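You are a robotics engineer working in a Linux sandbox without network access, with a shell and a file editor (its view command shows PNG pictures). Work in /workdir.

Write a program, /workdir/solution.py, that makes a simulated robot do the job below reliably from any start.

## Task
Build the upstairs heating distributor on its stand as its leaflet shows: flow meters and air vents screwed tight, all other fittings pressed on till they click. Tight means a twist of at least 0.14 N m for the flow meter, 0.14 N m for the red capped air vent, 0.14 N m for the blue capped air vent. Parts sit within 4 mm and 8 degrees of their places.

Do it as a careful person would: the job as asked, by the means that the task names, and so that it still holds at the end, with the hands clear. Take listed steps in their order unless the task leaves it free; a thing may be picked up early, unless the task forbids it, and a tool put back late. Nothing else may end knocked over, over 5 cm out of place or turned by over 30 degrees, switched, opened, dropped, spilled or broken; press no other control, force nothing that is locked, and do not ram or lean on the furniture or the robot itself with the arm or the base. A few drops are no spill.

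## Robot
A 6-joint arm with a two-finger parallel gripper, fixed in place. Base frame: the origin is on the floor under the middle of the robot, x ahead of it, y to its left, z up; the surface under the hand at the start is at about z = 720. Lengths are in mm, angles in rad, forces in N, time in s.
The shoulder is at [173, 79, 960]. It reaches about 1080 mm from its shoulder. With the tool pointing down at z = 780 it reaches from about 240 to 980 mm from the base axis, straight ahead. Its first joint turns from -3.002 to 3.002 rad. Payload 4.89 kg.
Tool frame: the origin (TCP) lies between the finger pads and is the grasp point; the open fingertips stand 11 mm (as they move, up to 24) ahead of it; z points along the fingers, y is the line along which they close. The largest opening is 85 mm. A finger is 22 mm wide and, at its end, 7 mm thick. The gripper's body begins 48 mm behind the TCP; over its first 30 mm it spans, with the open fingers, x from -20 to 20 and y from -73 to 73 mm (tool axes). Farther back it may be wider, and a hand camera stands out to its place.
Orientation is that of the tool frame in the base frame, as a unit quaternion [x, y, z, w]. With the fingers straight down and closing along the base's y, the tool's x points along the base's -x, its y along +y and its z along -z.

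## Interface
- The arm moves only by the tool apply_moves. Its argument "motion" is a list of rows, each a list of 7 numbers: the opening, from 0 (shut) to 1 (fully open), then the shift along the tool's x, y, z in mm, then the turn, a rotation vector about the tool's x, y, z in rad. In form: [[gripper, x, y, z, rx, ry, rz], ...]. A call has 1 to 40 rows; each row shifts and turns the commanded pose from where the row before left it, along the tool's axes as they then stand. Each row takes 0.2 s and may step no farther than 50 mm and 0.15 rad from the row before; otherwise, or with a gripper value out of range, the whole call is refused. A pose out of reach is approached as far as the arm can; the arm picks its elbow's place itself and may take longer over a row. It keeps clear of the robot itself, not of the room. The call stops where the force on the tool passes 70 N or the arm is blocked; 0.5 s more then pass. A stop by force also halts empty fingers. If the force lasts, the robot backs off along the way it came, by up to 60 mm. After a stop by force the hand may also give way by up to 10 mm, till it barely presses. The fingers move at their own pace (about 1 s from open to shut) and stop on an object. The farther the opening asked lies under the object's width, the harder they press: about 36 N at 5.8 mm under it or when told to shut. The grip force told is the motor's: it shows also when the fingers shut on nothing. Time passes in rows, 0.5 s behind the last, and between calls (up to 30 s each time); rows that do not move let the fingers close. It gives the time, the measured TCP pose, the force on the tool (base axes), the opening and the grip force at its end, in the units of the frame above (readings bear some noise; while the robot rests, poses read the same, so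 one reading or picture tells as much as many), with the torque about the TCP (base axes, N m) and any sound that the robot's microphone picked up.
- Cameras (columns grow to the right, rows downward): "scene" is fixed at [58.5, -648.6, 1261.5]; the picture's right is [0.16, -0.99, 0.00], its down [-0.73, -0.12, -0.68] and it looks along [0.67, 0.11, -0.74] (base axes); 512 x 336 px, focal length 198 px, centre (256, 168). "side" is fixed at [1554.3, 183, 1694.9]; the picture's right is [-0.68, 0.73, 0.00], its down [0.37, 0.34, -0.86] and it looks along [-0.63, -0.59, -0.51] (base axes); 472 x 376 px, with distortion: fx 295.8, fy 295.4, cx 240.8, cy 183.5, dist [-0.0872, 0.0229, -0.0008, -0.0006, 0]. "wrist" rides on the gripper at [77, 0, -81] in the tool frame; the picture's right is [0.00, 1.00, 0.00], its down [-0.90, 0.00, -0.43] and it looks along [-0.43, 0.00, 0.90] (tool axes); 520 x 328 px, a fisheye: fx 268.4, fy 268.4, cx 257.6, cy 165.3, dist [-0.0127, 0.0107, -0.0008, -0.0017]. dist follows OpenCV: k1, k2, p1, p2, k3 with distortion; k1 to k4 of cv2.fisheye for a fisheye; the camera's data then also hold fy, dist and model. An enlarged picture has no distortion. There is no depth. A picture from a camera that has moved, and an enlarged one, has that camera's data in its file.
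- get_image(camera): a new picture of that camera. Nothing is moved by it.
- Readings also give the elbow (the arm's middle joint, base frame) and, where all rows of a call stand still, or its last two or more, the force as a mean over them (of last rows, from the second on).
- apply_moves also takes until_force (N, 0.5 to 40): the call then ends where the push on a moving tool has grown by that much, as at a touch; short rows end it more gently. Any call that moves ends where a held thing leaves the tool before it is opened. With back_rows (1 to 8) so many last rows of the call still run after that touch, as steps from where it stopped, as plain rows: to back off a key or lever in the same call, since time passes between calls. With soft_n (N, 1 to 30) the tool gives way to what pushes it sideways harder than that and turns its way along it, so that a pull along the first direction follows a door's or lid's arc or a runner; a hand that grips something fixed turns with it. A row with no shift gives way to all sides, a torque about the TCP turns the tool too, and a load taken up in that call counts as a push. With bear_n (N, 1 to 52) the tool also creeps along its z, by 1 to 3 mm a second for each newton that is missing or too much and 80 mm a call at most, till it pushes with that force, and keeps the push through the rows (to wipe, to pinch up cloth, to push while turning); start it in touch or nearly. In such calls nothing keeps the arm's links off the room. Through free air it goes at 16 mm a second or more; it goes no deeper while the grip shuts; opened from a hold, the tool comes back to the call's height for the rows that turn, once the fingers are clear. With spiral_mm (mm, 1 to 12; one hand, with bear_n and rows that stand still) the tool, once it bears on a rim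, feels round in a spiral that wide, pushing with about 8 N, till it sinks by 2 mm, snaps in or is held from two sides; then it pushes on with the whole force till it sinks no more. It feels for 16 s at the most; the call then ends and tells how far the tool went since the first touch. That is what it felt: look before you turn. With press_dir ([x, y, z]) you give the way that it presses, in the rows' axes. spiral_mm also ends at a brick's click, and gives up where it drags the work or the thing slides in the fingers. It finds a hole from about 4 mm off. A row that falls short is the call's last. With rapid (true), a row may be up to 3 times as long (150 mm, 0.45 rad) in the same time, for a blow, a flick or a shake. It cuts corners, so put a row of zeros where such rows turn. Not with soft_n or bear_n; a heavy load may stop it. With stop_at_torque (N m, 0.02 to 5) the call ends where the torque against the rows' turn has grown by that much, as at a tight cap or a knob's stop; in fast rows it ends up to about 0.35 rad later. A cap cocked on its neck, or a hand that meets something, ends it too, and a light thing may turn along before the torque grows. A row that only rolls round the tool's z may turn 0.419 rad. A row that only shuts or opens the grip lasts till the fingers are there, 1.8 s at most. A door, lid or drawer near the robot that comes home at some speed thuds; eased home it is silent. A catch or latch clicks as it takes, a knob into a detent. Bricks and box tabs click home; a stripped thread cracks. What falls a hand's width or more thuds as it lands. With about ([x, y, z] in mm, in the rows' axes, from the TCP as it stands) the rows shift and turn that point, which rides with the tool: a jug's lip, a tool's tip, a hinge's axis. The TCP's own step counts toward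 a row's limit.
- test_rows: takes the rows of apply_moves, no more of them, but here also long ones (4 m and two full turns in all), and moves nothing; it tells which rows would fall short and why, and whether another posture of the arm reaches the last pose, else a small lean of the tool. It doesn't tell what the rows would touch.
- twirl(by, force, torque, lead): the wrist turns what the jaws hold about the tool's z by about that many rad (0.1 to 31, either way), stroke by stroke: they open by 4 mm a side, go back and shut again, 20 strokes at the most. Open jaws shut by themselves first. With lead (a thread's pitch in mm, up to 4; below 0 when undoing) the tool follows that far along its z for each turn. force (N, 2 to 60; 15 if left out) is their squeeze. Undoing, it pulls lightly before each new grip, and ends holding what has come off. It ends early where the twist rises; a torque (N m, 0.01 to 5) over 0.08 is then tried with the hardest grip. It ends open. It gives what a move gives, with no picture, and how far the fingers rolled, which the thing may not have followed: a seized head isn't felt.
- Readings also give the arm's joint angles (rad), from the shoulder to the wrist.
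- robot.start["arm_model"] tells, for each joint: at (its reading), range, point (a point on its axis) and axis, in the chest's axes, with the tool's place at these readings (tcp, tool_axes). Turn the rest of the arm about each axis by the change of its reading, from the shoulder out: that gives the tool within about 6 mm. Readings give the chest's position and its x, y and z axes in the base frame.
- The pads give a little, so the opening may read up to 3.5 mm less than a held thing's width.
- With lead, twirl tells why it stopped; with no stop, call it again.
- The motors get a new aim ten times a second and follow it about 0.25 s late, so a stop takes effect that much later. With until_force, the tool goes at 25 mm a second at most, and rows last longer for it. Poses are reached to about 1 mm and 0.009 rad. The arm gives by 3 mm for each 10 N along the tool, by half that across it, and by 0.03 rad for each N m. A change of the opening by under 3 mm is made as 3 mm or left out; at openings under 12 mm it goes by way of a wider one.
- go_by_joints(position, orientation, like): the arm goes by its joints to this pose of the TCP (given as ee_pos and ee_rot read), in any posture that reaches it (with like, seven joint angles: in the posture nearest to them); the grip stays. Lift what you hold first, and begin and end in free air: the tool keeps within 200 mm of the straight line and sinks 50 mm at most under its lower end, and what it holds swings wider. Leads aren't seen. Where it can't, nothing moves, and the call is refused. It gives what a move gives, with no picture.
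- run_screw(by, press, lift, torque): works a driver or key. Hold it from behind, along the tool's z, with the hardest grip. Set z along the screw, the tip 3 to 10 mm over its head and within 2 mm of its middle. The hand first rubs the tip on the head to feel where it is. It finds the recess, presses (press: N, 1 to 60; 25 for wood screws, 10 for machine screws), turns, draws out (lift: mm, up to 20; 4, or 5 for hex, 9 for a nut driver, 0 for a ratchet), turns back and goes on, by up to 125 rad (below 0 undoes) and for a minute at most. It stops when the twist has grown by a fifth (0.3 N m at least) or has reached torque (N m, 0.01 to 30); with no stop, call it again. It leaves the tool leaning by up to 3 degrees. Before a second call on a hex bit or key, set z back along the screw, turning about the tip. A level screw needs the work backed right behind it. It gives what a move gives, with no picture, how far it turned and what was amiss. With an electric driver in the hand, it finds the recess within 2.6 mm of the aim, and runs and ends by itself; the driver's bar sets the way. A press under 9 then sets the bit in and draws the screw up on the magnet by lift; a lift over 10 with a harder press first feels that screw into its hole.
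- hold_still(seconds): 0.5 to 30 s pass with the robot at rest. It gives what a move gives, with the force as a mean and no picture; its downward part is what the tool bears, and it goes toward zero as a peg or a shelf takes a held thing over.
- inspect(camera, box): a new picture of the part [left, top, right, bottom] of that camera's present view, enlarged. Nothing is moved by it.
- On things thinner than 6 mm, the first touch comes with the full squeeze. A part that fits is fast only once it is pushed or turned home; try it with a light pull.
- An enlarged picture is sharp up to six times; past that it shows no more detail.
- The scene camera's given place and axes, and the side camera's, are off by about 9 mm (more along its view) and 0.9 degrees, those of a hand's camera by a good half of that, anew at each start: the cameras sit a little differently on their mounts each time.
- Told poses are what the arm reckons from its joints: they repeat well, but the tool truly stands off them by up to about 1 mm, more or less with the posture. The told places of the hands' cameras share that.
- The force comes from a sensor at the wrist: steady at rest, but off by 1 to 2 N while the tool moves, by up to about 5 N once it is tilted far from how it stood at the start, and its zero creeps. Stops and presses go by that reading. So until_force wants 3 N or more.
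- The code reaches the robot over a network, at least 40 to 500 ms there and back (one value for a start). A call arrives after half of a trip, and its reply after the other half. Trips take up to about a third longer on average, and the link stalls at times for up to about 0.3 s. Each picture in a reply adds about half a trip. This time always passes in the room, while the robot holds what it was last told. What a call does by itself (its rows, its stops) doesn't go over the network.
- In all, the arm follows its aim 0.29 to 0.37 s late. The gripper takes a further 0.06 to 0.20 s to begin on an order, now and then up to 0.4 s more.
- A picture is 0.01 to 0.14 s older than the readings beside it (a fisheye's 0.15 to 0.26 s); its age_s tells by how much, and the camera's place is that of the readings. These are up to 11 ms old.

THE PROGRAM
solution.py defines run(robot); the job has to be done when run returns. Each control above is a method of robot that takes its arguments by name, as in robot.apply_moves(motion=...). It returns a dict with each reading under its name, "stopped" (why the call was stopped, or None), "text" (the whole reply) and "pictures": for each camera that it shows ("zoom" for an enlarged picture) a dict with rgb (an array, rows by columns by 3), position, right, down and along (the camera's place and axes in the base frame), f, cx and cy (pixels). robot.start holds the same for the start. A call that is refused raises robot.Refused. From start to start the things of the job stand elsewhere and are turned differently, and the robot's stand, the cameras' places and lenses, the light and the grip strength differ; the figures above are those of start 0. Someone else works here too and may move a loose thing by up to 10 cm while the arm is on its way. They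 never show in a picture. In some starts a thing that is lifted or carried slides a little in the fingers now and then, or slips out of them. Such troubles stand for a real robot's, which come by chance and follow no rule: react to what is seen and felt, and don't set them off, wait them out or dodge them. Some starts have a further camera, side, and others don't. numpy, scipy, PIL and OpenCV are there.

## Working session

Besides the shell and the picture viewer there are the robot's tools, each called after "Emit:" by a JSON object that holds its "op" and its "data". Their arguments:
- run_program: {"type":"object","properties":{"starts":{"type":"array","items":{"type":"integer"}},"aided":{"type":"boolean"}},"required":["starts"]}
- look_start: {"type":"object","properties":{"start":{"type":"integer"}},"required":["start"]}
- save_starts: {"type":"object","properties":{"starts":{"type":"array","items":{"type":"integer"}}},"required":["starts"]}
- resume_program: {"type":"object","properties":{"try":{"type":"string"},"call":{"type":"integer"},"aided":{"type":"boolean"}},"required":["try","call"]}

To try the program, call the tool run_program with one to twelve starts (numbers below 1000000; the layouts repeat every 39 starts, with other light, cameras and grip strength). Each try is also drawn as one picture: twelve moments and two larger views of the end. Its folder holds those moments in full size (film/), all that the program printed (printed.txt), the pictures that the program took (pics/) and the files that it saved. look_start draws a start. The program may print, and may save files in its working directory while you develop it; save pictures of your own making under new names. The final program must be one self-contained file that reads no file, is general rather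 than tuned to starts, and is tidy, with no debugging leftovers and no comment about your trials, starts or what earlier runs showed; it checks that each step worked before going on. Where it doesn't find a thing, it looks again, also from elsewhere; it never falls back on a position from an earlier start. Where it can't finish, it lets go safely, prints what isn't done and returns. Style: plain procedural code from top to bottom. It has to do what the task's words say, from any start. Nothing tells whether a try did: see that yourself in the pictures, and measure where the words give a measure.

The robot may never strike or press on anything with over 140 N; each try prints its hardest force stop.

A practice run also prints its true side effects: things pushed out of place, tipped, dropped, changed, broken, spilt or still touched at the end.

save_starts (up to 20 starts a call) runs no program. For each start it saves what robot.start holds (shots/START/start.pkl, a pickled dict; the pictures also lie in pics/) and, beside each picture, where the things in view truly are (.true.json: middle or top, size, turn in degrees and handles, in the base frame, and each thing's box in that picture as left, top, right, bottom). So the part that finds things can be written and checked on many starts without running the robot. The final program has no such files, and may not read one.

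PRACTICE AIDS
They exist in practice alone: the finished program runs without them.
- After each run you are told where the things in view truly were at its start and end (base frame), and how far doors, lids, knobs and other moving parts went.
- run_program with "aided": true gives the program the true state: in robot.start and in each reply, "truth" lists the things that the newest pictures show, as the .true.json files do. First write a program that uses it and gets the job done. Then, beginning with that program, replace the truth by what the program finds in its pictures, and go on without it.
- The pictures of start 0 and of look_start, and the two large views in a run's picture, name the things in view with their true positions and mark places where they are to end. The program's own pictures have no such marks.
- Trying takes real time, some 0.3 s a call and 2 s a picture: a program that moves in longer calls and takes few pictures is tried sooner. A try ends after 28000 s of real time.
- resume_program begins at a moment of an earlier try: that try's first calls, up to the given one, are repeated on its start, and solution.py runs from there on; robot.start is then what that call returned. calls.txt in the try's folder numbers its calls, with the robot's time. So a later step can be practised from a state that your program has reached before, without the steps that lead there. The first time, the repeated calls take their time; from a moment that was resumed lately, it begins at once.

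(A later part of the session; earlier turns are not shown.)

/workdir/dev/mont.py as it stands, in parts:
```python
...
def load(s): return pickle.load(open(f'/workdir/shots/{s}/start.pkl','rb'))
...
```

```bash
cd /workdir; cat > dev/lay.py <<'E'
import json,glob,numpy as np,pickle
def things(s):
    T=[]
    for f in glob.glob(f'/workdir/shots/{s}/pics/*.true.json'):
        for t in json.load(open(f))['things']:
            if not any(t['name']==u['name'] and np.allclose(t['centre'],u['centre'],atol=2) for u in T): T.append(t)
    return T
if __name__=='__main__':
    import collections
    for s in range(39):
        T=things(s)
        d=pickle.load(open(f'/workdir/shots/{s}/start.pkl','rb'))
        fb=[t for t in T if t['name']=='flow bar'][0]; rb=[t for t in T if t['name']=='return bar'][0]
        a=np.radians(fb['yaw']); R=np.array([[np.cos(a),np.sin(a)],[-np.sin(a),np.cos(a)]]); c=np.array(fb['centre'][:2])
        print(s,len(T),fb['centre'],fb['yaw'],rb['yaw'],(R@(np.array(rb['centre'][:2])-c)).round(),'base',(R@(np.array([60,0])-c)).round(),'ee',(R@(np.array(d['ee_pos'][:2])-c)).round(), 'rmax',max(round(np.hypot(t['centre'][0]-60,t['centre'][1])) for t in T),'rmin',min(round(np.hypot(t['centre'][0]-60,t['centre'][1])) for t in T), dict(collections.Counter((t['name'][:6],t['tilt']) for t in T if t['tilt'] not in (0,91))))
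    print(set((t['name'],tuple(t['size'])) for s in range(39) for t in things(s)))
E
python3 dev/lay.py
cat > solution.py <<'E'
import numpy as np
from PIL import Image
def run(robot):
    r = robot.inspect(camera='scene', box=[170, 70, 305, 175])
    print({k: v for k, v in r.items() if k != 'pictures'})
    print({c: {k: (v if k != 'rgb' else v.shape) for k, v in p.items()} for c, p in r['pictures'].items()})
    r = robot.inspect(camera='scene', box=[175, 90, 240, 130])
    r = robot.inspect(camera='scene', box=[235, 90, 300, 130])
    r = robot.inspect(camera='scene', box=[175, 125, 240, 168])
    r = robot.inspect(camera='scene', box=[235, 122, 300, 165])
    r = robot.inspect(camera='scene', box=[170, 150, 330, 250])
    r = robot.inspect(camera='wrist', box=[90, 10, 330, 260])
    print({c: {k: (v if k != 'rgb' else v.shape) for k, v in p.items()} for c, p in r['pictures'].items()})
    r = robot.apply_moves(motion=[[1,0,0,-10,0,0,0]])
    print({k: v for k, v in r.items() if k != 'pictures'}, list(r['pictures']))
    print(robot.start.get('truth'))
    print(dir(robot))
E
```

```text
0 16 [490.0, -372.0, 750.0] -135.0 -135.0 [ -0. -64.] base [  41. -567.] ee [ 4. -1.] rmax 995 rmin 505 {}
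1 16 [677.0, -512.0, 750.0] 45.0 45.0 [  0. -62.] base [-74. 798.] ee [-138.  285.] rmax 961 rmin 528 {}
2 16 [677.0, -512.0, 750.0] 45.0 45.0 [  0. -62.] base [-74. 798.] ee [338. 433.] rmax 965 rmin 540 {}
3 16 [641.0, -547.0, 750.0] 45.0 45.0 [  0. -64.] base [-24. 798.] ee [306. 425.] rmax 948 rmin 532 {}
4 16 [510.0, -216.0, 750.0] -90.0 -90.0 [ -0. -63.] base [-216. -450.] ee [-339.   24.] rmax 907 rmin 443 {}
5 16 [747.0, -371.0, 750.0] 45.0 45.0 [  1. -63.] base [-223.  748.] ee [157. 423.] rmax 970 rmin 370 {}
6 16 [641.0, -547.0, 750.0] 45.0 45.0 [  0. -64.] base [-24. 798.] ee [ 57. 290.] rmax 971 rmin 546 {}
7 16 [677.0, -441.0, 750.0] 45.0 45.0 [ -1. -63.] base [-124.  748.] ee [305. 516.] rmax 986 rmin 522 {}
8 16 [641.0, -476.0, 750.0] 45.0 45.0 [  0. -64.] base [-74. 747.] ee [-206.  230.] rmax 905 rmin 496 {}
9 16 [641.0, -547.0, 750.0] 45.0 45.0 [  0. -64.] base [-24. 798.] ee [176. 280.] rmax 949 rmin 528 {}
10 16 [677.0, -441.0, 750.0] 45.0 45.0 [ -1. -63.] base [-124.  748.] ee [-127.  355.] rmax 995 rmin 454 {}
11 16 [641.0, -406.0, 750.0] 45.0 45.0 [  1. -63.] base [-124.  698.] ee [219. 263.] rmax 893 rmin 412 {}
12 16 [712.0, -406.0, 750.0] 45.0 45.0 [  1. -63.] base [-174.  748.] ee [-335.  327.] rmax 985 rmin 383 {}
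13 16 [747.0, -441.0, 750.0] 45.0 45.0 [  0. -64.] base [-174.  798.] ee [-306.  238.] rmax 1044 rmin 532 {}
14 16 [712.0, -406.0, 750.0] 45.0 45.0 [  1. -63.] base [-174.  748.] ee [-372.  336.] rmax 968 rmin 477 {}
15 16 [641.0, -476.0, 750.0] 45.0 46.0 [  57. -129.] base [-74. 747.] ee [332. 475.] rmax 886 rmin 513 {}
16 16 [712.0, -406.0, 750.0] 45.0 45.0 [  1. -63.] base [-174.  748.] ee [179. 393.] rmax 921 rmin 487 {}
17 16 [712.0, -547.0, 750.0] 45.0 45.0 [  0. -64.] base [-74. 848.] ee [356. 455.] rmax 1033 rmin 575 {}
18 16 [559.0, -66.0, 750.0] -90.0 -90.0 [ -0. -63.] base [ -66. -499.] ee [258. -87.] rmax 832 rmin 441 {}
19 16 [677.0, -583.0, 750.0] 45.0 45.0 [  0. -62.] base [-24. 849.] ee [198. 424.] rmax 990 rmin 571 {}
20 16 [748.0, -512.0, 750.0] 45.0 45.0 [  0. -62.] base [-124.  849.] ee [-94. 398.] rmax 1045 rmin 681 {}
21 16 [747.0, -370.0, 750.0] 45.0 45.0 [  0. -64.] base [-224.  747.] ee [-338.  244.] rmax 1007 rmin 349 {}
22 16 [712.0, -547.0, 750.0] 45.0 45.0 [  0. -64.] base [-74. 848.] ee [-45. 358.] rmax 980 rmin 613 {}
23 16 [747.0, -441.0, 750.0] 45.0 45.0 [  0. -64.] base [-174.  798.] ee [-419.  295.] rmax 1021 rmin 587 {}
24 16 [677.0, -441.0, 750.0] 45.0 45.0 [ -1. -63.] base [-124.  748.] ee [-72. 275.] rmax 943 rmin 516 {}
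25 16 [641.0, -477.0, 750.0] 45.0 45.0 [  1. -63.] base [-74. 748.] ee [-187.  326.] rmax 956 rmin 514 {}
26 16 [677.0, -441.0, 750.0] 45.0 45.0 [ -1. -63.] base [-124.  748.] ee [293. 349.] rmax 970 rmin 424 {}
27 16 [641.0, -476.0, 750.0] 45.0 45.0 [  0. -64.] base [-74. 747.] ee [-68. 309.] rmax 890 rmin 489 {}
28 16 [606.0, -512.0, 750.0] 45.0 45.0 [  1. -63.] base [-24. 748.] ee [130. 285.] rmax 867 rmin 451 {}
29 16 [677.0, -583.0, 750.0] 45.0 45.0 [  0. -62.] base [-24. 849.] ee [354. 520.] rmax 1002 rmin 642 {}
30 16 [748.0, -512.0, 750.0] 45.0 45.0 [  0. -62.] base [-124.  849.] ee [-66. 389.] rmax 1014 rmin 610 {}
31 16 [677.0, -512.0, 750.0] 45.0 45.0 [  0. -62.] base [-74. 798.] ee [-149.  373.] rmax 975 rmin 457 {}
32 16 [606.0, -512.0, 750.0] 45.0 45.0 [  1. -63.] base [-24. 748.] ee [-169.  343.] rmax 903 rmin 543 {}
33 16 [609.0, -16.0, 750.0] -90.0 -90.0 [ -0. -63.] base [ -16. -549.] ee [-63. -50.] rmax 952 rmin 440 {}
34 16 [712.0, -476.0, 750.0] 45.0 45.0 [  0. -64.] base [-124.  798.] ee [-267.  223.] rmax 975 rmin 525 {}
35 16 [747.0, -441.0, 750.0] 45.0 45.0 [  0. -64.] base [-174.  798.] ee [-55. 258.] rmax 1014 rmin 572 {}
36 16 [841.0, 166.0, 750.0] 90.0 90.0 [  0. -63.] base [-166.  781.] ee [ 91. 291.] rmax 966 rmin 482 {}
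37 16 [747.0, -441.0, 750.0] 45.0 45.0 [  0. -64.] base [-174.  798.] ee [194. 458.] rmax 1051 rmin 603 {}
38 16 [606.0, -512.0, 750.0] 45.0 45.0 [  1. -63.] base [-24. 748.] ee [ 84. 330.] rmax 930 rmin 527 {}
{('flow meter', (26.0, 26.0, 58.0)), ('blue capped air vent', (30.0, 30.0, 50.0)), ('saddle clip', (20.0, 55.0, 23.0)), ('red capped air vent', (30.0, 30.0, 50.0)), ('valve actuator', (40.0, 40.0, 51.0)), ('return bar', (417.0, 41.0, 58.0)), ('flow bar', (417.0, 41.0, 58.0))}
```

Emit:
{"op": "run_program", "data": {"starts": [6], "aided": true}}

```text
start 6: the program ran to its end; ended at 2 s after 8 calls; force stops 0; side effects: none; picture: runs/004_start6/film.png
truly, at the start (base frame, mm): flow bar middle [641.0, -547.0, 750.0], turned 45.0 degrees; return bar middle [686.0, -592.0, 750.0], turned 45.0 degrees; saddle clip middle [425.0, -723.0, 731.0], turned 171.0 degrees; saddle clip middle [358.0, -574.0, 731.0], turned 152.0 degrees; saddle clip middle [312.0, -484.0, 731.0], turned 11.0 degrees; saddle clip middle [481.0, -759.0, 731.0], turned -50.0 degrees; flow meter middle [714.0, -251.0, 733.0], turned 105.0 degrees; flow meter middle [766.0, -319.0, 733.0], turned -50.0 degrees; flow meter middle [895.0, -366.0, 733.0], turned -52.0 degrees; flow meter middle [830.0, -248.0, 733.0], turned -33.0 degrees; red capped air vent middle [982.0, -306.0, 735.0], turned 120.0 degrees; blue capped air vent middle [252.0, -714.0, 735.0], turned 170.0 degrees; valve actuator middle [725.0, -142.0, 740.0], turned 130.0 degrees; valve actuator middle [764.0, -25.0, 740.0], turned -2.0 degrees; valve actuator middle [645.0, -166.0, 740.0], turned 149.0 degrees; valve actuator middle [822.0, -94.0, 740.0], turned -112.0 degrees
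truly, at the end (base frame, mm): flow bar middle [641.0, -547.0, 750.0], turned 45.0 degrees; return bar middle [686.0, -592.0, 750.0], turned 45.0 degrees; saddle clip middle [425.0, -723.0, 731.0], turned 171.0 degrees; saddle clip middle [358.0, -574.0, 731.0], turned 152.0 degrees; saddle clip middle [312.0, -484.0, 731.0], turned 11.0 degrees; saddle clip middle [481.0, -759.0, 731.0], turned -50.0 degrees; flow meter middle [714.0, -251.0, 733.0], turned 105.0 degrees; flow meter middle [766.0, -319.0, 733.0], turned -50.0 degrees; flow meter middle [895.0, -366.0, 733.0], turned -52.0 degrees; flow meter middle [830.0, -248.0, 733.0], turned -33.0 degrees; red capped air vent middle [982.0, -306.0, 735.0], turned 120.0 degrees; blue capped air vent middle [252.0, -714.0, 735.0], turned 170.0 degrees; valve actuator middle [725.0, -142.0, 740.0], turned 130.0 degrees; valve actuator middle [764.0, -25.0, 740.0], turned -2.0 degrees; valve actuator middle [645.0, -166.0, 740.0], turned 149.0 degrees; valve actuator middle [822.0, -94.0, 740.0], turned -112.0 degrees
p_z': [721.0, 779.0]}, {'name': 'saddle clip', 'centre': [425.0, -723.0, 731.0], 'size': [20.0, 55.0, 23.0], 'yaw': 171.0, 'tilt': 0, 'foot_top_z': [720.0, 743.0]}, {'name': 'saddle clip', 'centre': [358.0, -574.0, 731.0], 'size': [20.0, 55.0, 23.0], 'yaw': 152.0, 'tilt': 0, 'foot_top_z': [720.0, 743.0]}, {'name': 'saddle clip', 'centre': [312.0, -484.0, 731.0], 'size': [20.0, 55.0, 23.0], 'yaw': 11.0, 'tilt': 0, 'foot_top_z': [720.0, 743.0]}, {'name': 'saddle clip', 'centre': [481.0, -759.0, 731.0], 'size': [20.0, 55.0, 23.0], 'yaw': -50.0, 'tilt': 0, 'foot_top_z': [720.0, 743.0]}, {'name': 'flow meter', 'centre': [714.0, -251.0, 733.0], 'size': [26.0, 26.0, 58.0], 'yaw': 105.0, 'tilt': 91, 'foot_top_z':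 [719.0, 746.0]}, {'name': 'flow meter', 'centre': [766.0, -319.0, 733.0], 'size': [26.0, 26.0, 58.0], 'yaw': -50.0, 'tilt': 91, 'foot_top_z': [719.0, 746.0]}, {'name': 'flow meter', 'centre': [895.0, -366.0, 733.0], 'size': [26.0, 26.0, 58.0], 'yaw': -52.0, 'tilt': 91, 'foot_top_z': [719.0, 746.0]}, {'name': 'flow meter', 'centre': [830.0, -248.0, 733.0], 'size': [26.0, 26.0, 58.0], 'yaw': -33.0, 'tilt': 91, 'foot_top_z': [719.0, 746.0]}, {'name': 'red capped air vent', 'centre': [982.0, -306.0, 735.0], 'size': [30.0, 30.0, 50.0], 'yaw': 120.0, 'tilt': 91, 'foot_top_z': [720.0, 750.0]}, {'name': 'blue capped air vent', 'centre': [252.0, -714.0, 735.0], 'size': [30.0, 30.0, 50.0], 'yaw': 170.0, 'tilt': 91, 'foot_top_z': [720.0, 750.0]}, {'name': 'valve actuator', 'centre': [725.0, -142.0, 740.0], 'size': [40.0, 40.0, 51.0], 'yaw': 130.0, 'tilt': 91, 'foot_top_z': [719.0, 760.0]}, {'name': 'valve actuator', 'centre': [764.0, -25.0, 740.0], 'size': [40.0, 40.0, 51.0], 'yaw': -2.0, 'tilt': 91, 'foot_top_z': [719.0, 760.0]}, {'name': 'valve actuator', 'centre': [645.0, -166.0, 740.0], 'size': [40.0, 40.0, 51.0], 'yaw': 149.0, 'tilt': 91, 'foot_top_z': [719.0, 760.0]}, {'name': 'valve actuator', 'centre': [822.0, -94.0, 740.0], 'size': [40.0, 40.0, 51.0], 'yaw': -112.0, 'tilt': 91, 'foot_top_z': [719.0, 760.0]}]
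['Refused', '__class__', '__delattr__', '__dict__', '__dir__', '__doc__', '__eq__', '__firstlineno__', '__format__', '__ge__', '__getattr__', '__getattribute__', '__getstate__', '__gt__', '__hash__', '__init__', '__init_subclass__', '__le__', '__lt__', '__module__', '__ne__', '__new__', '__reduce__', '__reduce_ex__', '__repr__', '__setattr__', '__sizeof__', '__static_attributes__', '__str__', '__subclasshook__', '__weakref__', '_answer', '_n', 'start']
```

```bash
cd /workdir; ls -R runs/004_start6; cut -c1-900 runs/004_start6/printed.txt; cat runs/004_start6/calls.txt; python3 -c "
import cv2,glob
for f in sorted(glob.glob('runs/004_start6/pics/*.png')): print(f,cv2.imread(f).shape)"
```

```text
runs/004_start6:
calls.txt
film
film.png
pics
printed.txt
solution.py

runs/004_start6/film:
00_0s.png
01_0s.png
02_0s.png
03_0s.png
04_0s.png
05_0s.png
06_2s.png
07_2s.png
08_2s.png
09_2s.png
10_2s.png
11_2s.png

runs/004_start6/pics:
000_scene.json
000_scene.png
000_side.json
000_side.png
000_wrist.json
000_wrist.png
001_zoom.json
001_zoom.png
002_zoom.json
002_zoom.png
003_zoom.json
003_zoom.png
004_zoom.json
004_zoom.png
005_zoom.json
005_zoom.png
006_zoom.json
006_zoom.png
007_zoom.json
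007_zoom.png
{'stopped': None, 'text': '3.20 times; it has an f, cx and cy of its own', '3.20 times; it has an f, cx and cy of its own': '', 'truth': [{'name': 'flow bar', 'centre': [641.0, -547.0, 750.0], 'size': [417.0, 41.0, 58.0], 'yaw': 45.0, 'tilt': 0, 'foot_top_z': [721.0, 779.0]}, {'name': 'return bar', 'centre': [686.0, -592.0, 750.0], 'size': [417.0, 41.0, 58.0], 'yaw': 45.0, 'tilt': 0, 'foot_top_z': [721.0, 779.0]}, {'name': 'saddle clip', 'centre': [425.0, -723.0, 731.0], 'size': [20.0, 55.0, 23.0], 'yaw': 171.0, 'tilt': 0, 'foot_top_z': [720.0, 743.0]}, {'name': 'saddle clip', 'centre': [358.0, -574.0, 731.0], 'size': [20.0, 55.0, 23.0], 'yaw': 152.0, 'tilt': 0, 'foot_top_z': [720.0, 743.0]}, {'name': 'saddle clip', 'centre': [312.0, -484.0, 731.0], 'size': [20.0, 55.0, 23.0], 'yaw': 11.0, 'tilt': 0, 'foot_top_z': [720.0, 743.0]}, {'name': 'saddle clip', 'centre': [481.0, -759.0, 731.0],
{'zoom': {'position': array([ 1294.4, -1498.5,  1602.5]), 'right': array([0.8285, 0.56  , 0.    ]), 'down': array([ 0.2807, -0.4152, -0.8653]), 'along': array([-0.4846,  0.7169, -0.5012]), 'f': 1477.0, 'cx': 315.2, 'cy': 313.6, 'age_s': 0.042, 'rgb': (336, 512, 3)}}
{'zoom': {'position': array([ 399.2, -301.8, 1139. ]), 'right': array([1.e-04, 1.e+00, 3.e-04]), 'down': array([ 9.029e-01, -3.000e-04,  4.298e-01]), 'along': array([ 4.298e-01,  3.000e-04, -9.029e-01]), 'f': 428.6, 'cx': 373.1, 'cy': 334.9, 'age_s': 0.182, 'rgb': (520, 520, 3)}}
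{'stopped': None, 'text': "t: 2.2\nee_pos: [476.3, -301.3, 1067.2]\nee_rot: [0.0, 1.0, 0.0, 0.0]\nft_force: [0.2, 0.4, 0.2]\ntorque: [-0.05, 0.04, 0.0]\nwidth: 85.2\nfinger_force: 0.0\njoint angles: [-0.89, 0.026, 0.0, 1.738, 1.765, 1.571, -0.89]\nelbow: [73.2, -3.9, 1385.0]\njoints allow a turn about the tool's z of: [3.84, -2.094]\nchest position: [0.0, 0.1, 960.0]\nchest axes: [[1.0, 0.0, 0.0], [0.0, 1.0, 0.0], [0.0, 0.0, 1.0]]", 't': 2.2, 'ee_pos': [476.3, -301.3, 1067.2], 'ee_rot': [0.0, 1.0, 0.0, 0.0], 'ft_force': [0.2, 0.4, 0.2], 'torque': [-0.05, 0.04, 0.0], 'width': 85.2, 'finger_force': 0.0, 'joint angles': [-0.89, 0.026, 0.0, 1.738, 1.765, 1.571, -0.89], 'elbow': [73.2, -3.9, 1385.0], "joints allow a turn about the tool's z of": [3.84, -2.094], 'chest position': [0.0, 0.1, 960.0], 'chest axes': [[1.0, 0.0, 0.0], [0.0, 1.0, 0.0], [0.0, 0.0, 1.0]], 'truth': [{'name': 'flow bar',
[{'name': 'flow bar', 'centre': [641.0, -547.0, 750.0], 'size': [417.0, 41.0, 58.0], 'yaw': 45.0, 'tilt': 0, 'foot_top_z': [721.0, 779.0]}, {'name': 'return bar', 'centre': [686.0, -592.0, 750.0], 'size': [417.0, 41.0, 58.0], 'yaw': 45.0, 'tilt': 0, 'foot_top_z': [721.0, 779.0]}, {'name': 'saddle clip', 'centre': [425.0, -723.0, 731.0], 'size': [20.0, 55.0, 23.0], 'yaw': 171.0, 'tilt': 0, 'foot_top_z': [720.0, 743.0]}, {'name': 'saddle clip', 'centre': [358.0, -574.0, 731.0], 'size': [20.0, 55.0, 23.0], 'yaw': 152.0, 'tilt': 0, 'foot_top_z': [720.0, 743.0]}, {'name': 'saddle clip', 'centre': [312.0, -484.0, 731.0], 'size': [20.0, 55.0, 23.0], 'yaw': 11.0, 'tilt': 0, 'foot_top_z': [720.0, 743.0]}, {'name': 'saddle clip', 'centre': [481.0, -759.0, 731.0], 'size': [20.0, 55.0, 23.0], 'yaw': -50.0, 'tilt': 0, 'foot_top_z': [720.0, 743.0]}, {'name': 'flow meter', 'centre': [714.0, -251.0, 733
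['Refused', '__class__', '__delattr__', '__dict__', '__dir__', '__doc__', '__eq__', '__firstlineno__', '__format__', '__ge__', '__getattr__', '__getattribute__', '__getstate__', '__gt__', '__hash__', '__init__', '__init_subclass__', '__le__', '__lt__', '__module__', '__ne__', '__new__', '__reduce__', '__reduce_ex__', '__repr__', '__setattr__', '__sizeof__', '__static_attributes__', '__str__', '__subclasshook__', '__weakref__', '_answer', '_n', 'start']
1 0.1 s inspect
2 0.3 s inspect
3 0.4 s inspect
4 0.6 s inspect
5 0.8 s inspect
6 1.0 s inspect
7 1.1 s inspect
8 2.2 s apply_moves
runs/004_start6/pics/000_scene.png (336, 512, 3)
runs/004_start6/pics/000_side.png (376, 472, 3)
runs/004_start6/pics/000_wrist.png (328, 520, 3)
runs/004_start6/pics/001_zoom.png (336, 512, 3)
runs/004_start6/pics/002_zoom.png (336, 512, 3)
runs/004_start6/pics/003_zoom.png (336, 512, 3)
runs/004_start6/pics/004_zoom.png (336, 512, 3)
runs/004_start6/pics/005_zoom.png (336, 512, 3)
runs/004_start6/pics/006_zoom.png (336, 512, 3)
runs/004_start6/pics/007_zoom.png (520, 520, 3)
```

```bash
cd /workdir; cat > dev/tile.py <<'E'
import sys,cv2,numpy as np
# usage: tile.py out cols scale files...
out,cols,sc=sys.argv[1],int(sys.argv[2]),float(sys.argv[3])
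ims=[cv2.imread(f) for f in sys.argv[4:]]
ims=[cv2.resize(i,None,fx=sc,fy=sc,interpolation=cv2.INTER_CUBIC if sc>1 else cv2.INTER_AREA) for i in ims]
h=max(i.shape[0] for i in ims); w=max(i.shape[1] for i in ims)
rows=(len(ims)+cols-1)//cols
M=np.zeros((rows*h,cols*w,3),np.uint8)
for k,i in enumerate(ims):
    M[k//cols*h:k//cols*h+i.shape[0],k%cols*w:k%cols*w+i.shape[1]]=i
    cv2.putText(M,sys.argv[4+k].split('/')[-1][:-4],(k%cols*w+3,k//cols*h+12),0,0.45,(0,255,255),1)
cv2.imwrite(out,M)
E
python3 dev/tile.py view/a.png 2 1.6 runs/004_start6/pics/00[2-5]_zoom.png
```

```text
(no output)
```

View /workdir/view/a.png

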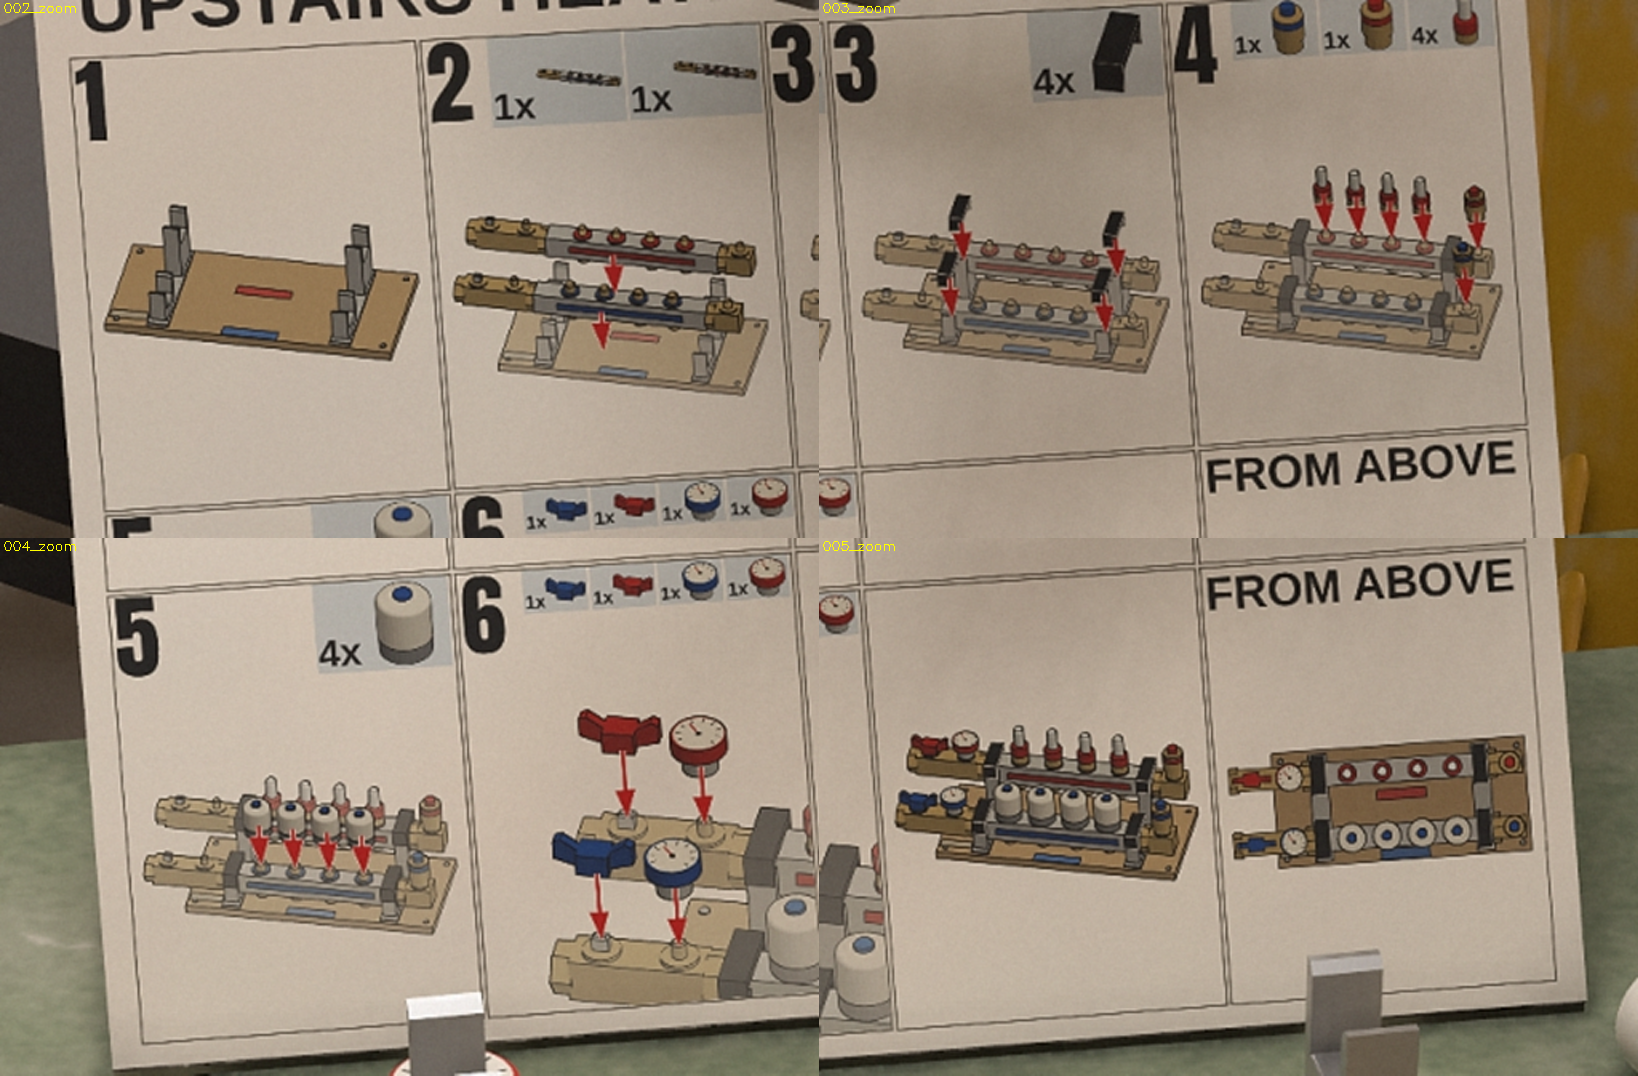

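```bash
cd /workdir; python3 dev/tile.py view/a.png 2 1.6 runs/004_start6/pics/00[67]_zoom.png
```

```text
(no output)
```

View /workdir/view/a.png

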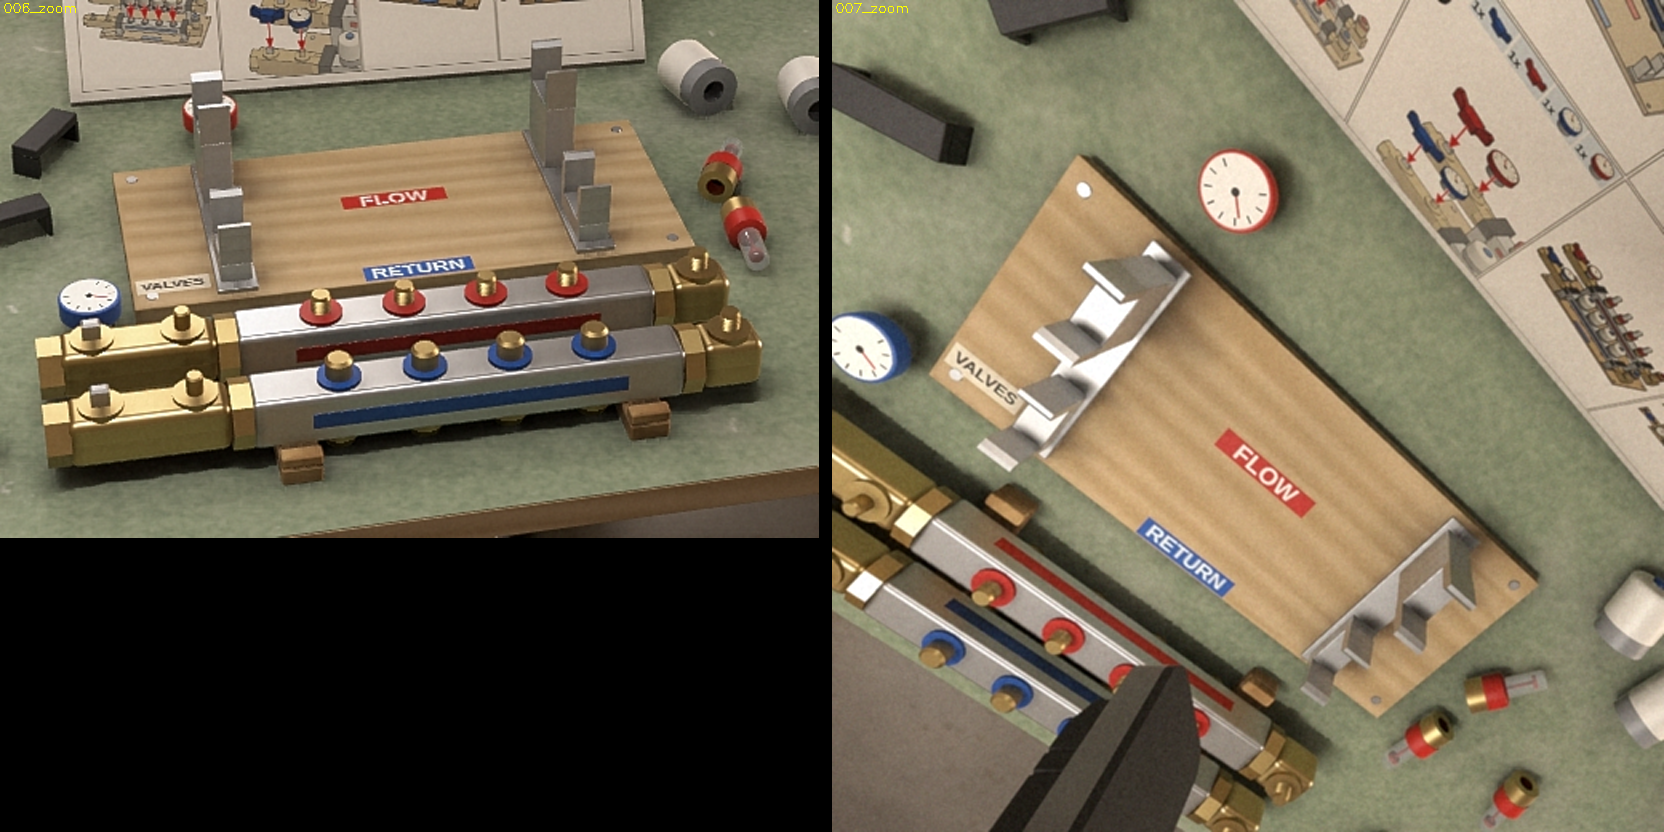

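View /workdir/runs/004_start6/film.png

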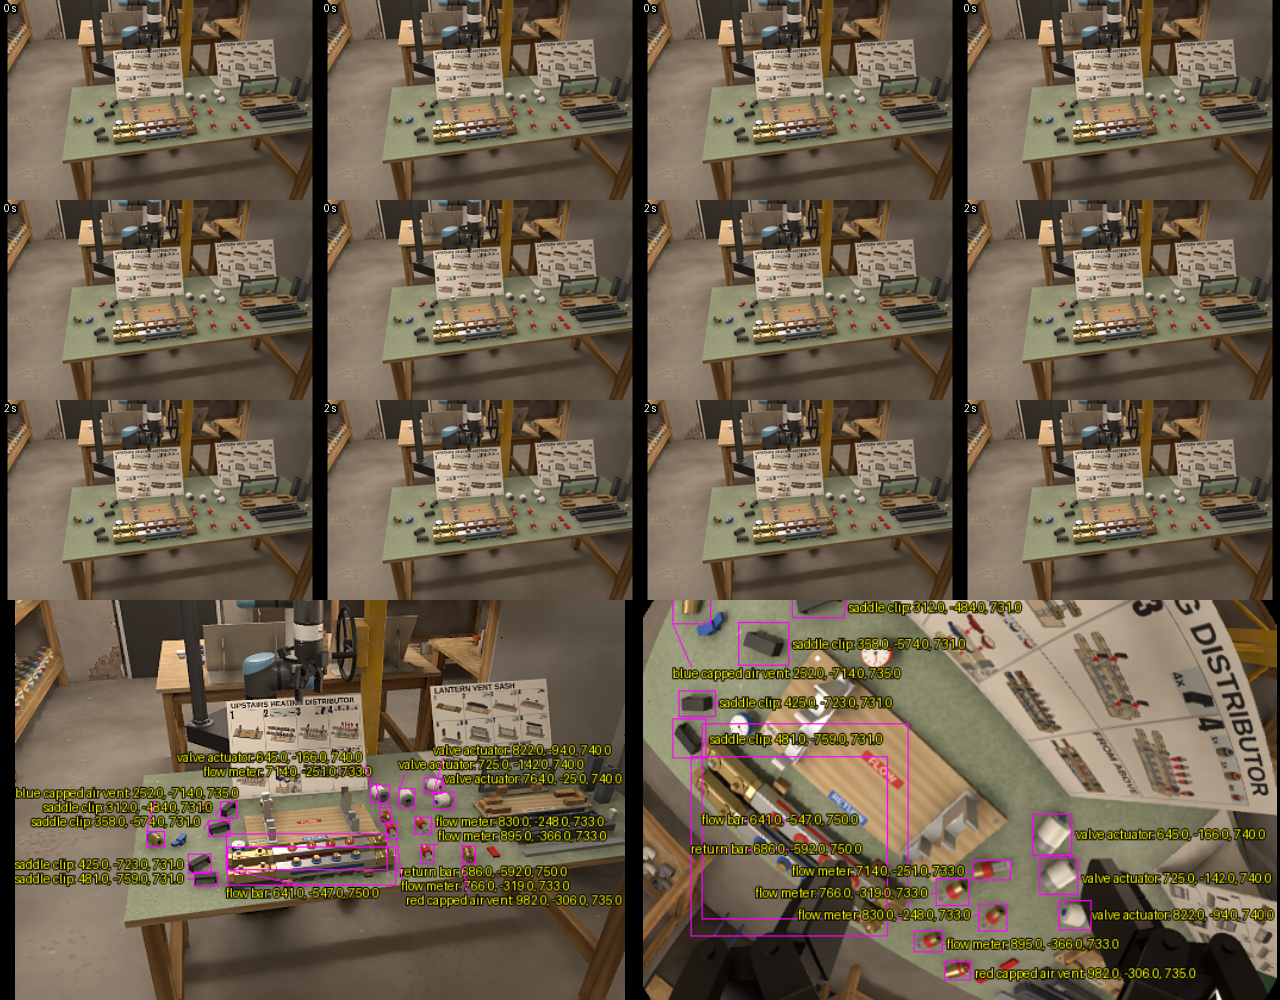

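```bash
cd /workdir; tail -c 2500 runs/004_start6/printed.txt | head -c 10; sed -n 4p runs/004_start6/printed.txt | tail -c 100; cat > dev/x0.py <<'E'
import numpy as np, cv2, time, json
from scipy.spatial.transform import Rotation as Rot
Z=np.array([0,0,1.])
def fk(q):
    q0,q1,q3,q4,q5,q6=q
    u=np.array([np.cos(q0),np.sin(q0),0]); v=np.array([-u[1],u[0],0])
    e=np.array([60,0,960.])+425*(np.sin(q1)*u+np.cos(q1)*Z)
    w1=e+392*(np.sin(q1+q3)*u+np.cos(q1+q3)*Z)
    f=q1+q3-q4; w=np.cos(f)*u-np.sin(f)*Z; n=np.sin(f)*u+np.cos(f)*Z
    z=-n*np.sin(q5)+v*np.cos(q5); y0=np.cross(z,-w); x=-w*np.cos(q6)+y0*np.sin(q6)
    return w1+134*v+100*w+242*z, np.c_[x,np.cross(z,x),z]
def ik(p,R):
    z=R[:,2]; c=p-242*z-[60,0,960]
    r=np.hypot(c[0],c[1]); q0=np.arctan2(c[1],c[0])-np.arcsin(134/r)
    u=np.array([np.cos(q0),np.sin(q0),0]); v=np.array([-u[1],u[0],0])
    q5=np.arccos(z@v); f=np.arctan2(-z@u,-z[2]); w=np.cos(f)*u-np.sin(f)*Z
    q6=np.arctan2(R[:,0]@np.cross(z,-w),-R[:,0]@w)
    d=c-100*w; a,b=d@u,d[2]
    k=(a*a+b*b-425**2-392**2)/(2*425*392)
    if abs(k)>1: return None
    q3=np.arccos(k); q1=np.arctan2(a,b)-np.arctan2(392*np.sin(q3),425+392*k)
    return np.array([q0,q1,q3,q1+q3-f,q5,q6])
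class S: pass
def note(r):
    S.r=r; S.p=np.array(r['ee_pos']); S.R=Rot.from_quat(r['ee_rot']).as_matrix(); S.q=np.delete(r['joint angles'],2)
    if 'truth' in r: S.truth=r['truth']
    return r
def brief(r,tag=''):
    print(tag,'t',r['t'],'p',r['ee_pos'],'F',r['ft_force'],'T',r['torque'],'w',r['width'],r['finger_force'],'stop',r['stopped'],[l for l in r['text'].split('\n') if l.split(':')[0] not in ('t','ee_pos','ee_rot','ft_force','torque','width','finger_force','joint angles','elbow','chest position','chest axes',"joints allow a turn about the tool's z of")])
def init(robot):
    S.robot=robot; note(robot.start); S.g=min(1.,S.r['width']/85)
    if S.r['finger_force']>5: S.g=0.
def follow(poses,**kw):
    p,R=S.p,S.R; rows=[]
    for p2,R2 in poses:
        rows.append([S.g,*(R.T@(p2-p)),*Rot.from_matrix(R.T@R2).as_rotvec()]); p,R=p2,R2
    for i in range(0,len(rows),40):
        r=note(S.robot.apply_moves(motion=[[float(x) for x in w] for w in rows[i:i+40]],**kw))
        if r['stopped']: break
    return r
def line(p,R=None,step=45,**kw):
    p=np.array(p,float); R=S.R if R is None else R
    rv=Rot.from_matrix(S.R.T@R).as_rotvec()
    n=int(max(np.linalg.norm(p-S.p)/step,np.linalg.norm(rv)/.14))+1
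    return follow([(S.p+(p-S.p)*k/n,S.R@Rot.from_rotvec(rv*k/n).as_matrix()) for k in range(1,n+1)],**kw)
def go(p,R):
    p=np.array(p,float); q=ik(p,R); q0=ik(S.p,S.R)
    n=1
    while True:
        P=[(S.p+(p-S.p)*k/n,fk(q0+(q-q0)*k/n)[1]) for k in range(n+1)]
        if all(np.linalg.norm(a[0]-b[0])<48 and Rot.from_matrix(a[1].T@b[1]).magnitude()<.145 for a,b in zip(P,P[1:])): break
        n+=1
    return follow(P[1:])
def grip(w,n=1):
    S.g=float(np.clip(w/85,0,1)); return note(S.robot.apply_moves(motion=[[S.g,0,0,0,0,0,0]]*n))
def ori(yaw,lean=0):
    "tool x at yaw (deg); lean>0 lifts the camera side"
    a=np.radians(yaw); x=np.array([np.cos(a),np.sin(a),0]); R=np.c_[x,np.cross(-Z,x),-Z]
    return R@Rot.from_rotvec([0,np.radians(lean),0]).as_matrix()
CAM=np.array([77,0,-81.]); ALONG=np.array([-.43,0,.903])
def view(t,d,yaw,lean,half=None):
    R=ori(yaw,lean); go(np.array(t)-R@(CAM+d*ALONG),R)
    if half is None: return S.robot.get_image(camera='wrist')
    return S.robot.inspect(camera='wrist',box=[258-half,165-half,258+half,165+half])
E
python3 - <<'E'
exec(open('/workdir/dev/x0.py').read())
import pickle
for s in (0,1,2):
    d=pickle.load(open(f'/workdir/shots/{s}/start.pkl','rb')); m=d['arm_model']
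    q=np.delete(m['at'],2); p,R=fk(q); print(p,m['tcp'],d['ee_pos'],ik(p,R)-q, R.T.round(4).tolist(),m['tool_axes'])
print(ori(0,25.5)@ALONG, ori(0,-25.5)@ALONG, ori(0,25)[:,0])
E
python3 - <<'E'
import sys; sys.path.insert(0,'/workdir/dev')
from lay import *
for s in (18,):
  for t in things(s): print(t['name'],t['centre'],t['yaw'])
E
python3 dev/tile.py view/a.png 2 1.5 shots/18/pics/000_{scene,wrist,side}.png
```

```text
p_z': [721, 740.0], 'size': [40.0, 40.0, 51.0], 'yaw': -112.0, 'tilt': 91, 'foot_top_z': [719.0, 760.0]}]} []
[ 486.47385011 -374.57515557 1055.24633731] [486.5, -374.6, 95.2] [486.5, -374.5, 1055.1] [-1.11022302e-16  2.77555756e-17 -4.44089210e-16 -4.44089210e-16
  0.00000000e+00  1.11022302e-16] [[-1.0, -0.0012, -0.0007], [-0.0012, 1.0, 0.0005], [0.0007, 0.0005, -1.0]] [[-1.0, -0.0012, -0.0007], [-0.0012, 1.0, 0.0005], [0.0007, 0.0005, -1.0]]
[ 377.66773635 -407.76153633 1010.12967623] [377.6, -407.8, 50.1] [377.7, -407.8, 1009.9] [ 0.00000000e+00 -4.16333634e-17  0.00000000e+00  0.00000000e+00
  0.00000000e+00 -2.22044605e-16] [[-1.0, -0.0017, 0.0002], [-0.0017, 1.0, -0.0008], [-0.0002, -0.0008, -1.0]] [[-1.0, -0.0016, 0.0002], [-0.0016, 1.0, -0.0008], [-0.0002, -0.0008, -1.0]]
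[ 609.71104739   33.25063506 1063.31252109] [609.7, 33.3, 103.2] [609.9, 33.4, 1063.3] [ 2.77555756e-17 -1.80411242e-16  0.00000000e+00 -2.22044605e-16
  0.00000000e+00  2.77555756e-17] [[-1.0, 0.0002, -0.0004], [0.0002, 1.0, 0.0003], [0.0004, 0.0003, -1.0]] [[-1.0, 0.0001, -0.0003], [0.0001, 1.0, 0.0002], [0.0003, 0.0002, -1.0]]
[ 6.39848147e-04  0.00000000e+00 -1.00015428e+00] [-0.77686319  0.         -0.62991474] [0.90630779 0.         0.42261826]
flow bar [559.0, -66.0, 750.0] -90.0
return bar [496.0, -66.0, 750.0] -90.0
saddle clip [809.0, 303.0, 731.0] -139.0
saddle clip [757.0, 193.0, 731.0] 41.0
saddle clip [614.0, 14.0, 731.0] -3.0
saddle clip [819.0, 134.0, 731.0] -170.0
flow meter [795.0, -374.0, 733.0] -37.0
flow meter [818.0, -48.0, 733.0] 61.0
flow meter [497.0, -442.0, 733.0] -177.0
flow meter [643.0, -391.0, 733.0] 6.0
red capped air vent [541.0, -319.0, 735.0] -27.0
blue capped air vent [519.0, 334.0, 735.0] 129.0
valve actuator [823.0, -129.0, 740.0] 64.0
valve actuator [637.0, -459.0, 740.0] -137.0
valve actuator [502.0, -385.0, 740.0] -177.0
valve actuator [694.0, -538.0, 740.0] -18.0
```

View /workdir/view/a.png

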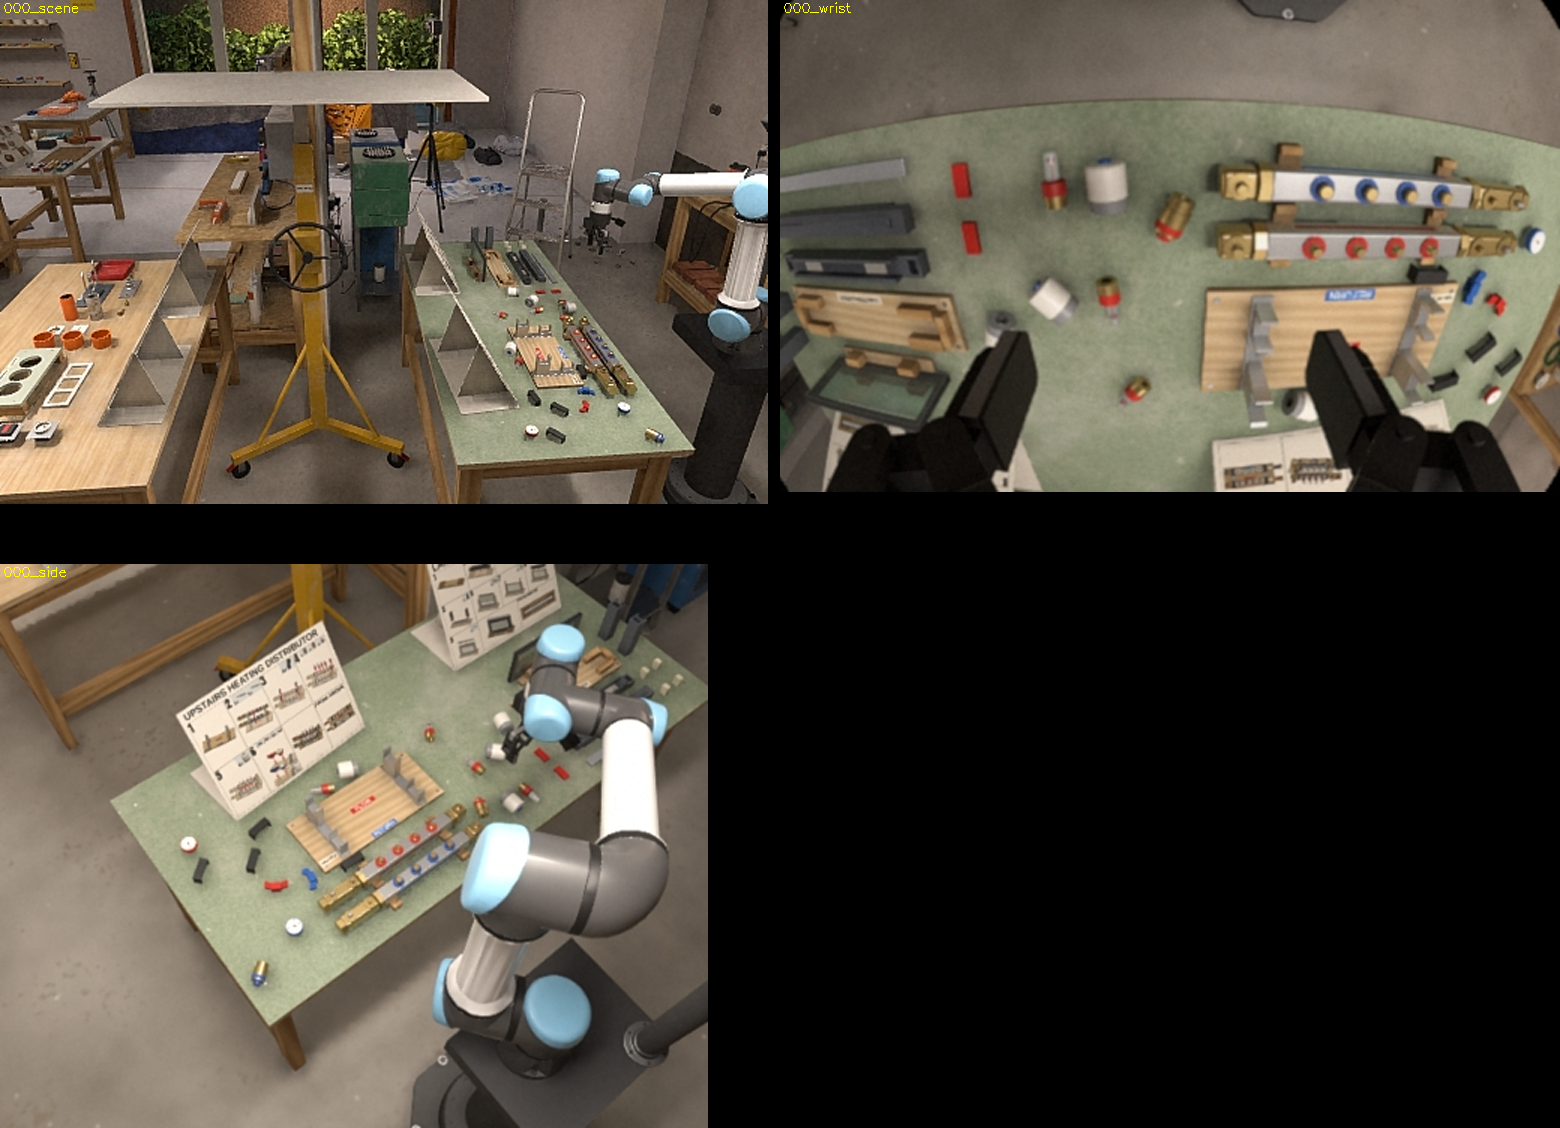

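```bash
cd /workdir; cat dev/x0.py > solution.py; cat >> solution.py <<'E'
def run(robot):
    init(robot); t0=time.time()
    c=[640,-60,730]
    for yaw,lean in [(180,25),(90,25),(-90,25),(180,0),(120,45),(-120,45),(60,10),(-60,10)]:
        r=view(c,380,yaw,lean,140); print(S.r['ee_pos'],S.r['stopped'],r['text'],time.time()-t0)
    robot.get_image(camera='wrist')
    r=robot.inspect(camera='wrist',box=[0,0,520,328]); print(r['text'])
    r=robot.inspect(camera='wrist',box=[100,100,420,300]); print(r['text'])
    r=robot.inspect(camera='wrist',box=[200,100,260,220]); print(r['text'])
    go([650,100,900],ori(150,0))
    def zoomat(cam,P,h):
        c=robot.start['pictures'][cam]; d=np.array(P)-c['position']; u=c['cx']+c['f']*(d@c['right'])/(d@c['along']); v=c['cy']+c['f']*(d@c['down'])/(d@c['along'])
        robot.inspect(camera=cam,box=[int(u-h),int(v-h),int(u+h),int(v+h)])
    zoomat('scene',[650,100,1020],32)
    go([650,100,900],ori(60,0)); zoomat('scene',[650,100,1020],32)
    grip(25); go([650,100,900],ori(-120,0)); zoomat('scene',[650,100,1020],32)
    grip(85)
    for t,d,yaw,lean,h in [([700,25,750],260,180,25,70),([700,25,750],260,90,45,70),([700,25,750],260,180,60,70),([700,-195,750],260,180,25,70),([700,-195,750],260,180,60,70),
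        ([528,90,770],240,180,25,80),([528,90,770],240,180,62,80),([528,-220,770],240,180,25,80),([528,-220,770],240,180,62,80),([528,-70,770],240,180,62,80),
        ([500,-415,735],220,180,25,65),([500,-415,735],220,180,60,65),([500,-415,735],220,-90,55,65),([541,-319,735],220,-117,25,45),([541,-319,735],220,160,60,45),([519,334,735],220,-140,25,45),
        ([660,160,730],220,180,25,70),([660,160,730],220,180,60,70),([660,160,730],220,90,60,70),([757,193,731],220,41,60,45),([757,193,731],220,131,60,45),([555,195,731],220,180,25,45),([555,195,731],220,150,65,45)]:
        go(np.r_[S.p[:2],max(S.p[2],920)],S.R); R=ori(yaw,lean); p=np.array(t)-R@(CAM+d*ALONG); go(np.r_[p[:2],max(p[2],920)],R)
        r=view(t,d,yaw,lean,h); print(t,S.r['ee_pos'],S.r['stopped'],r['text'],time.time()-t0)
    go(np.r_[S.p[:2],1000],S.R)
E
```

```text
(no output)
```

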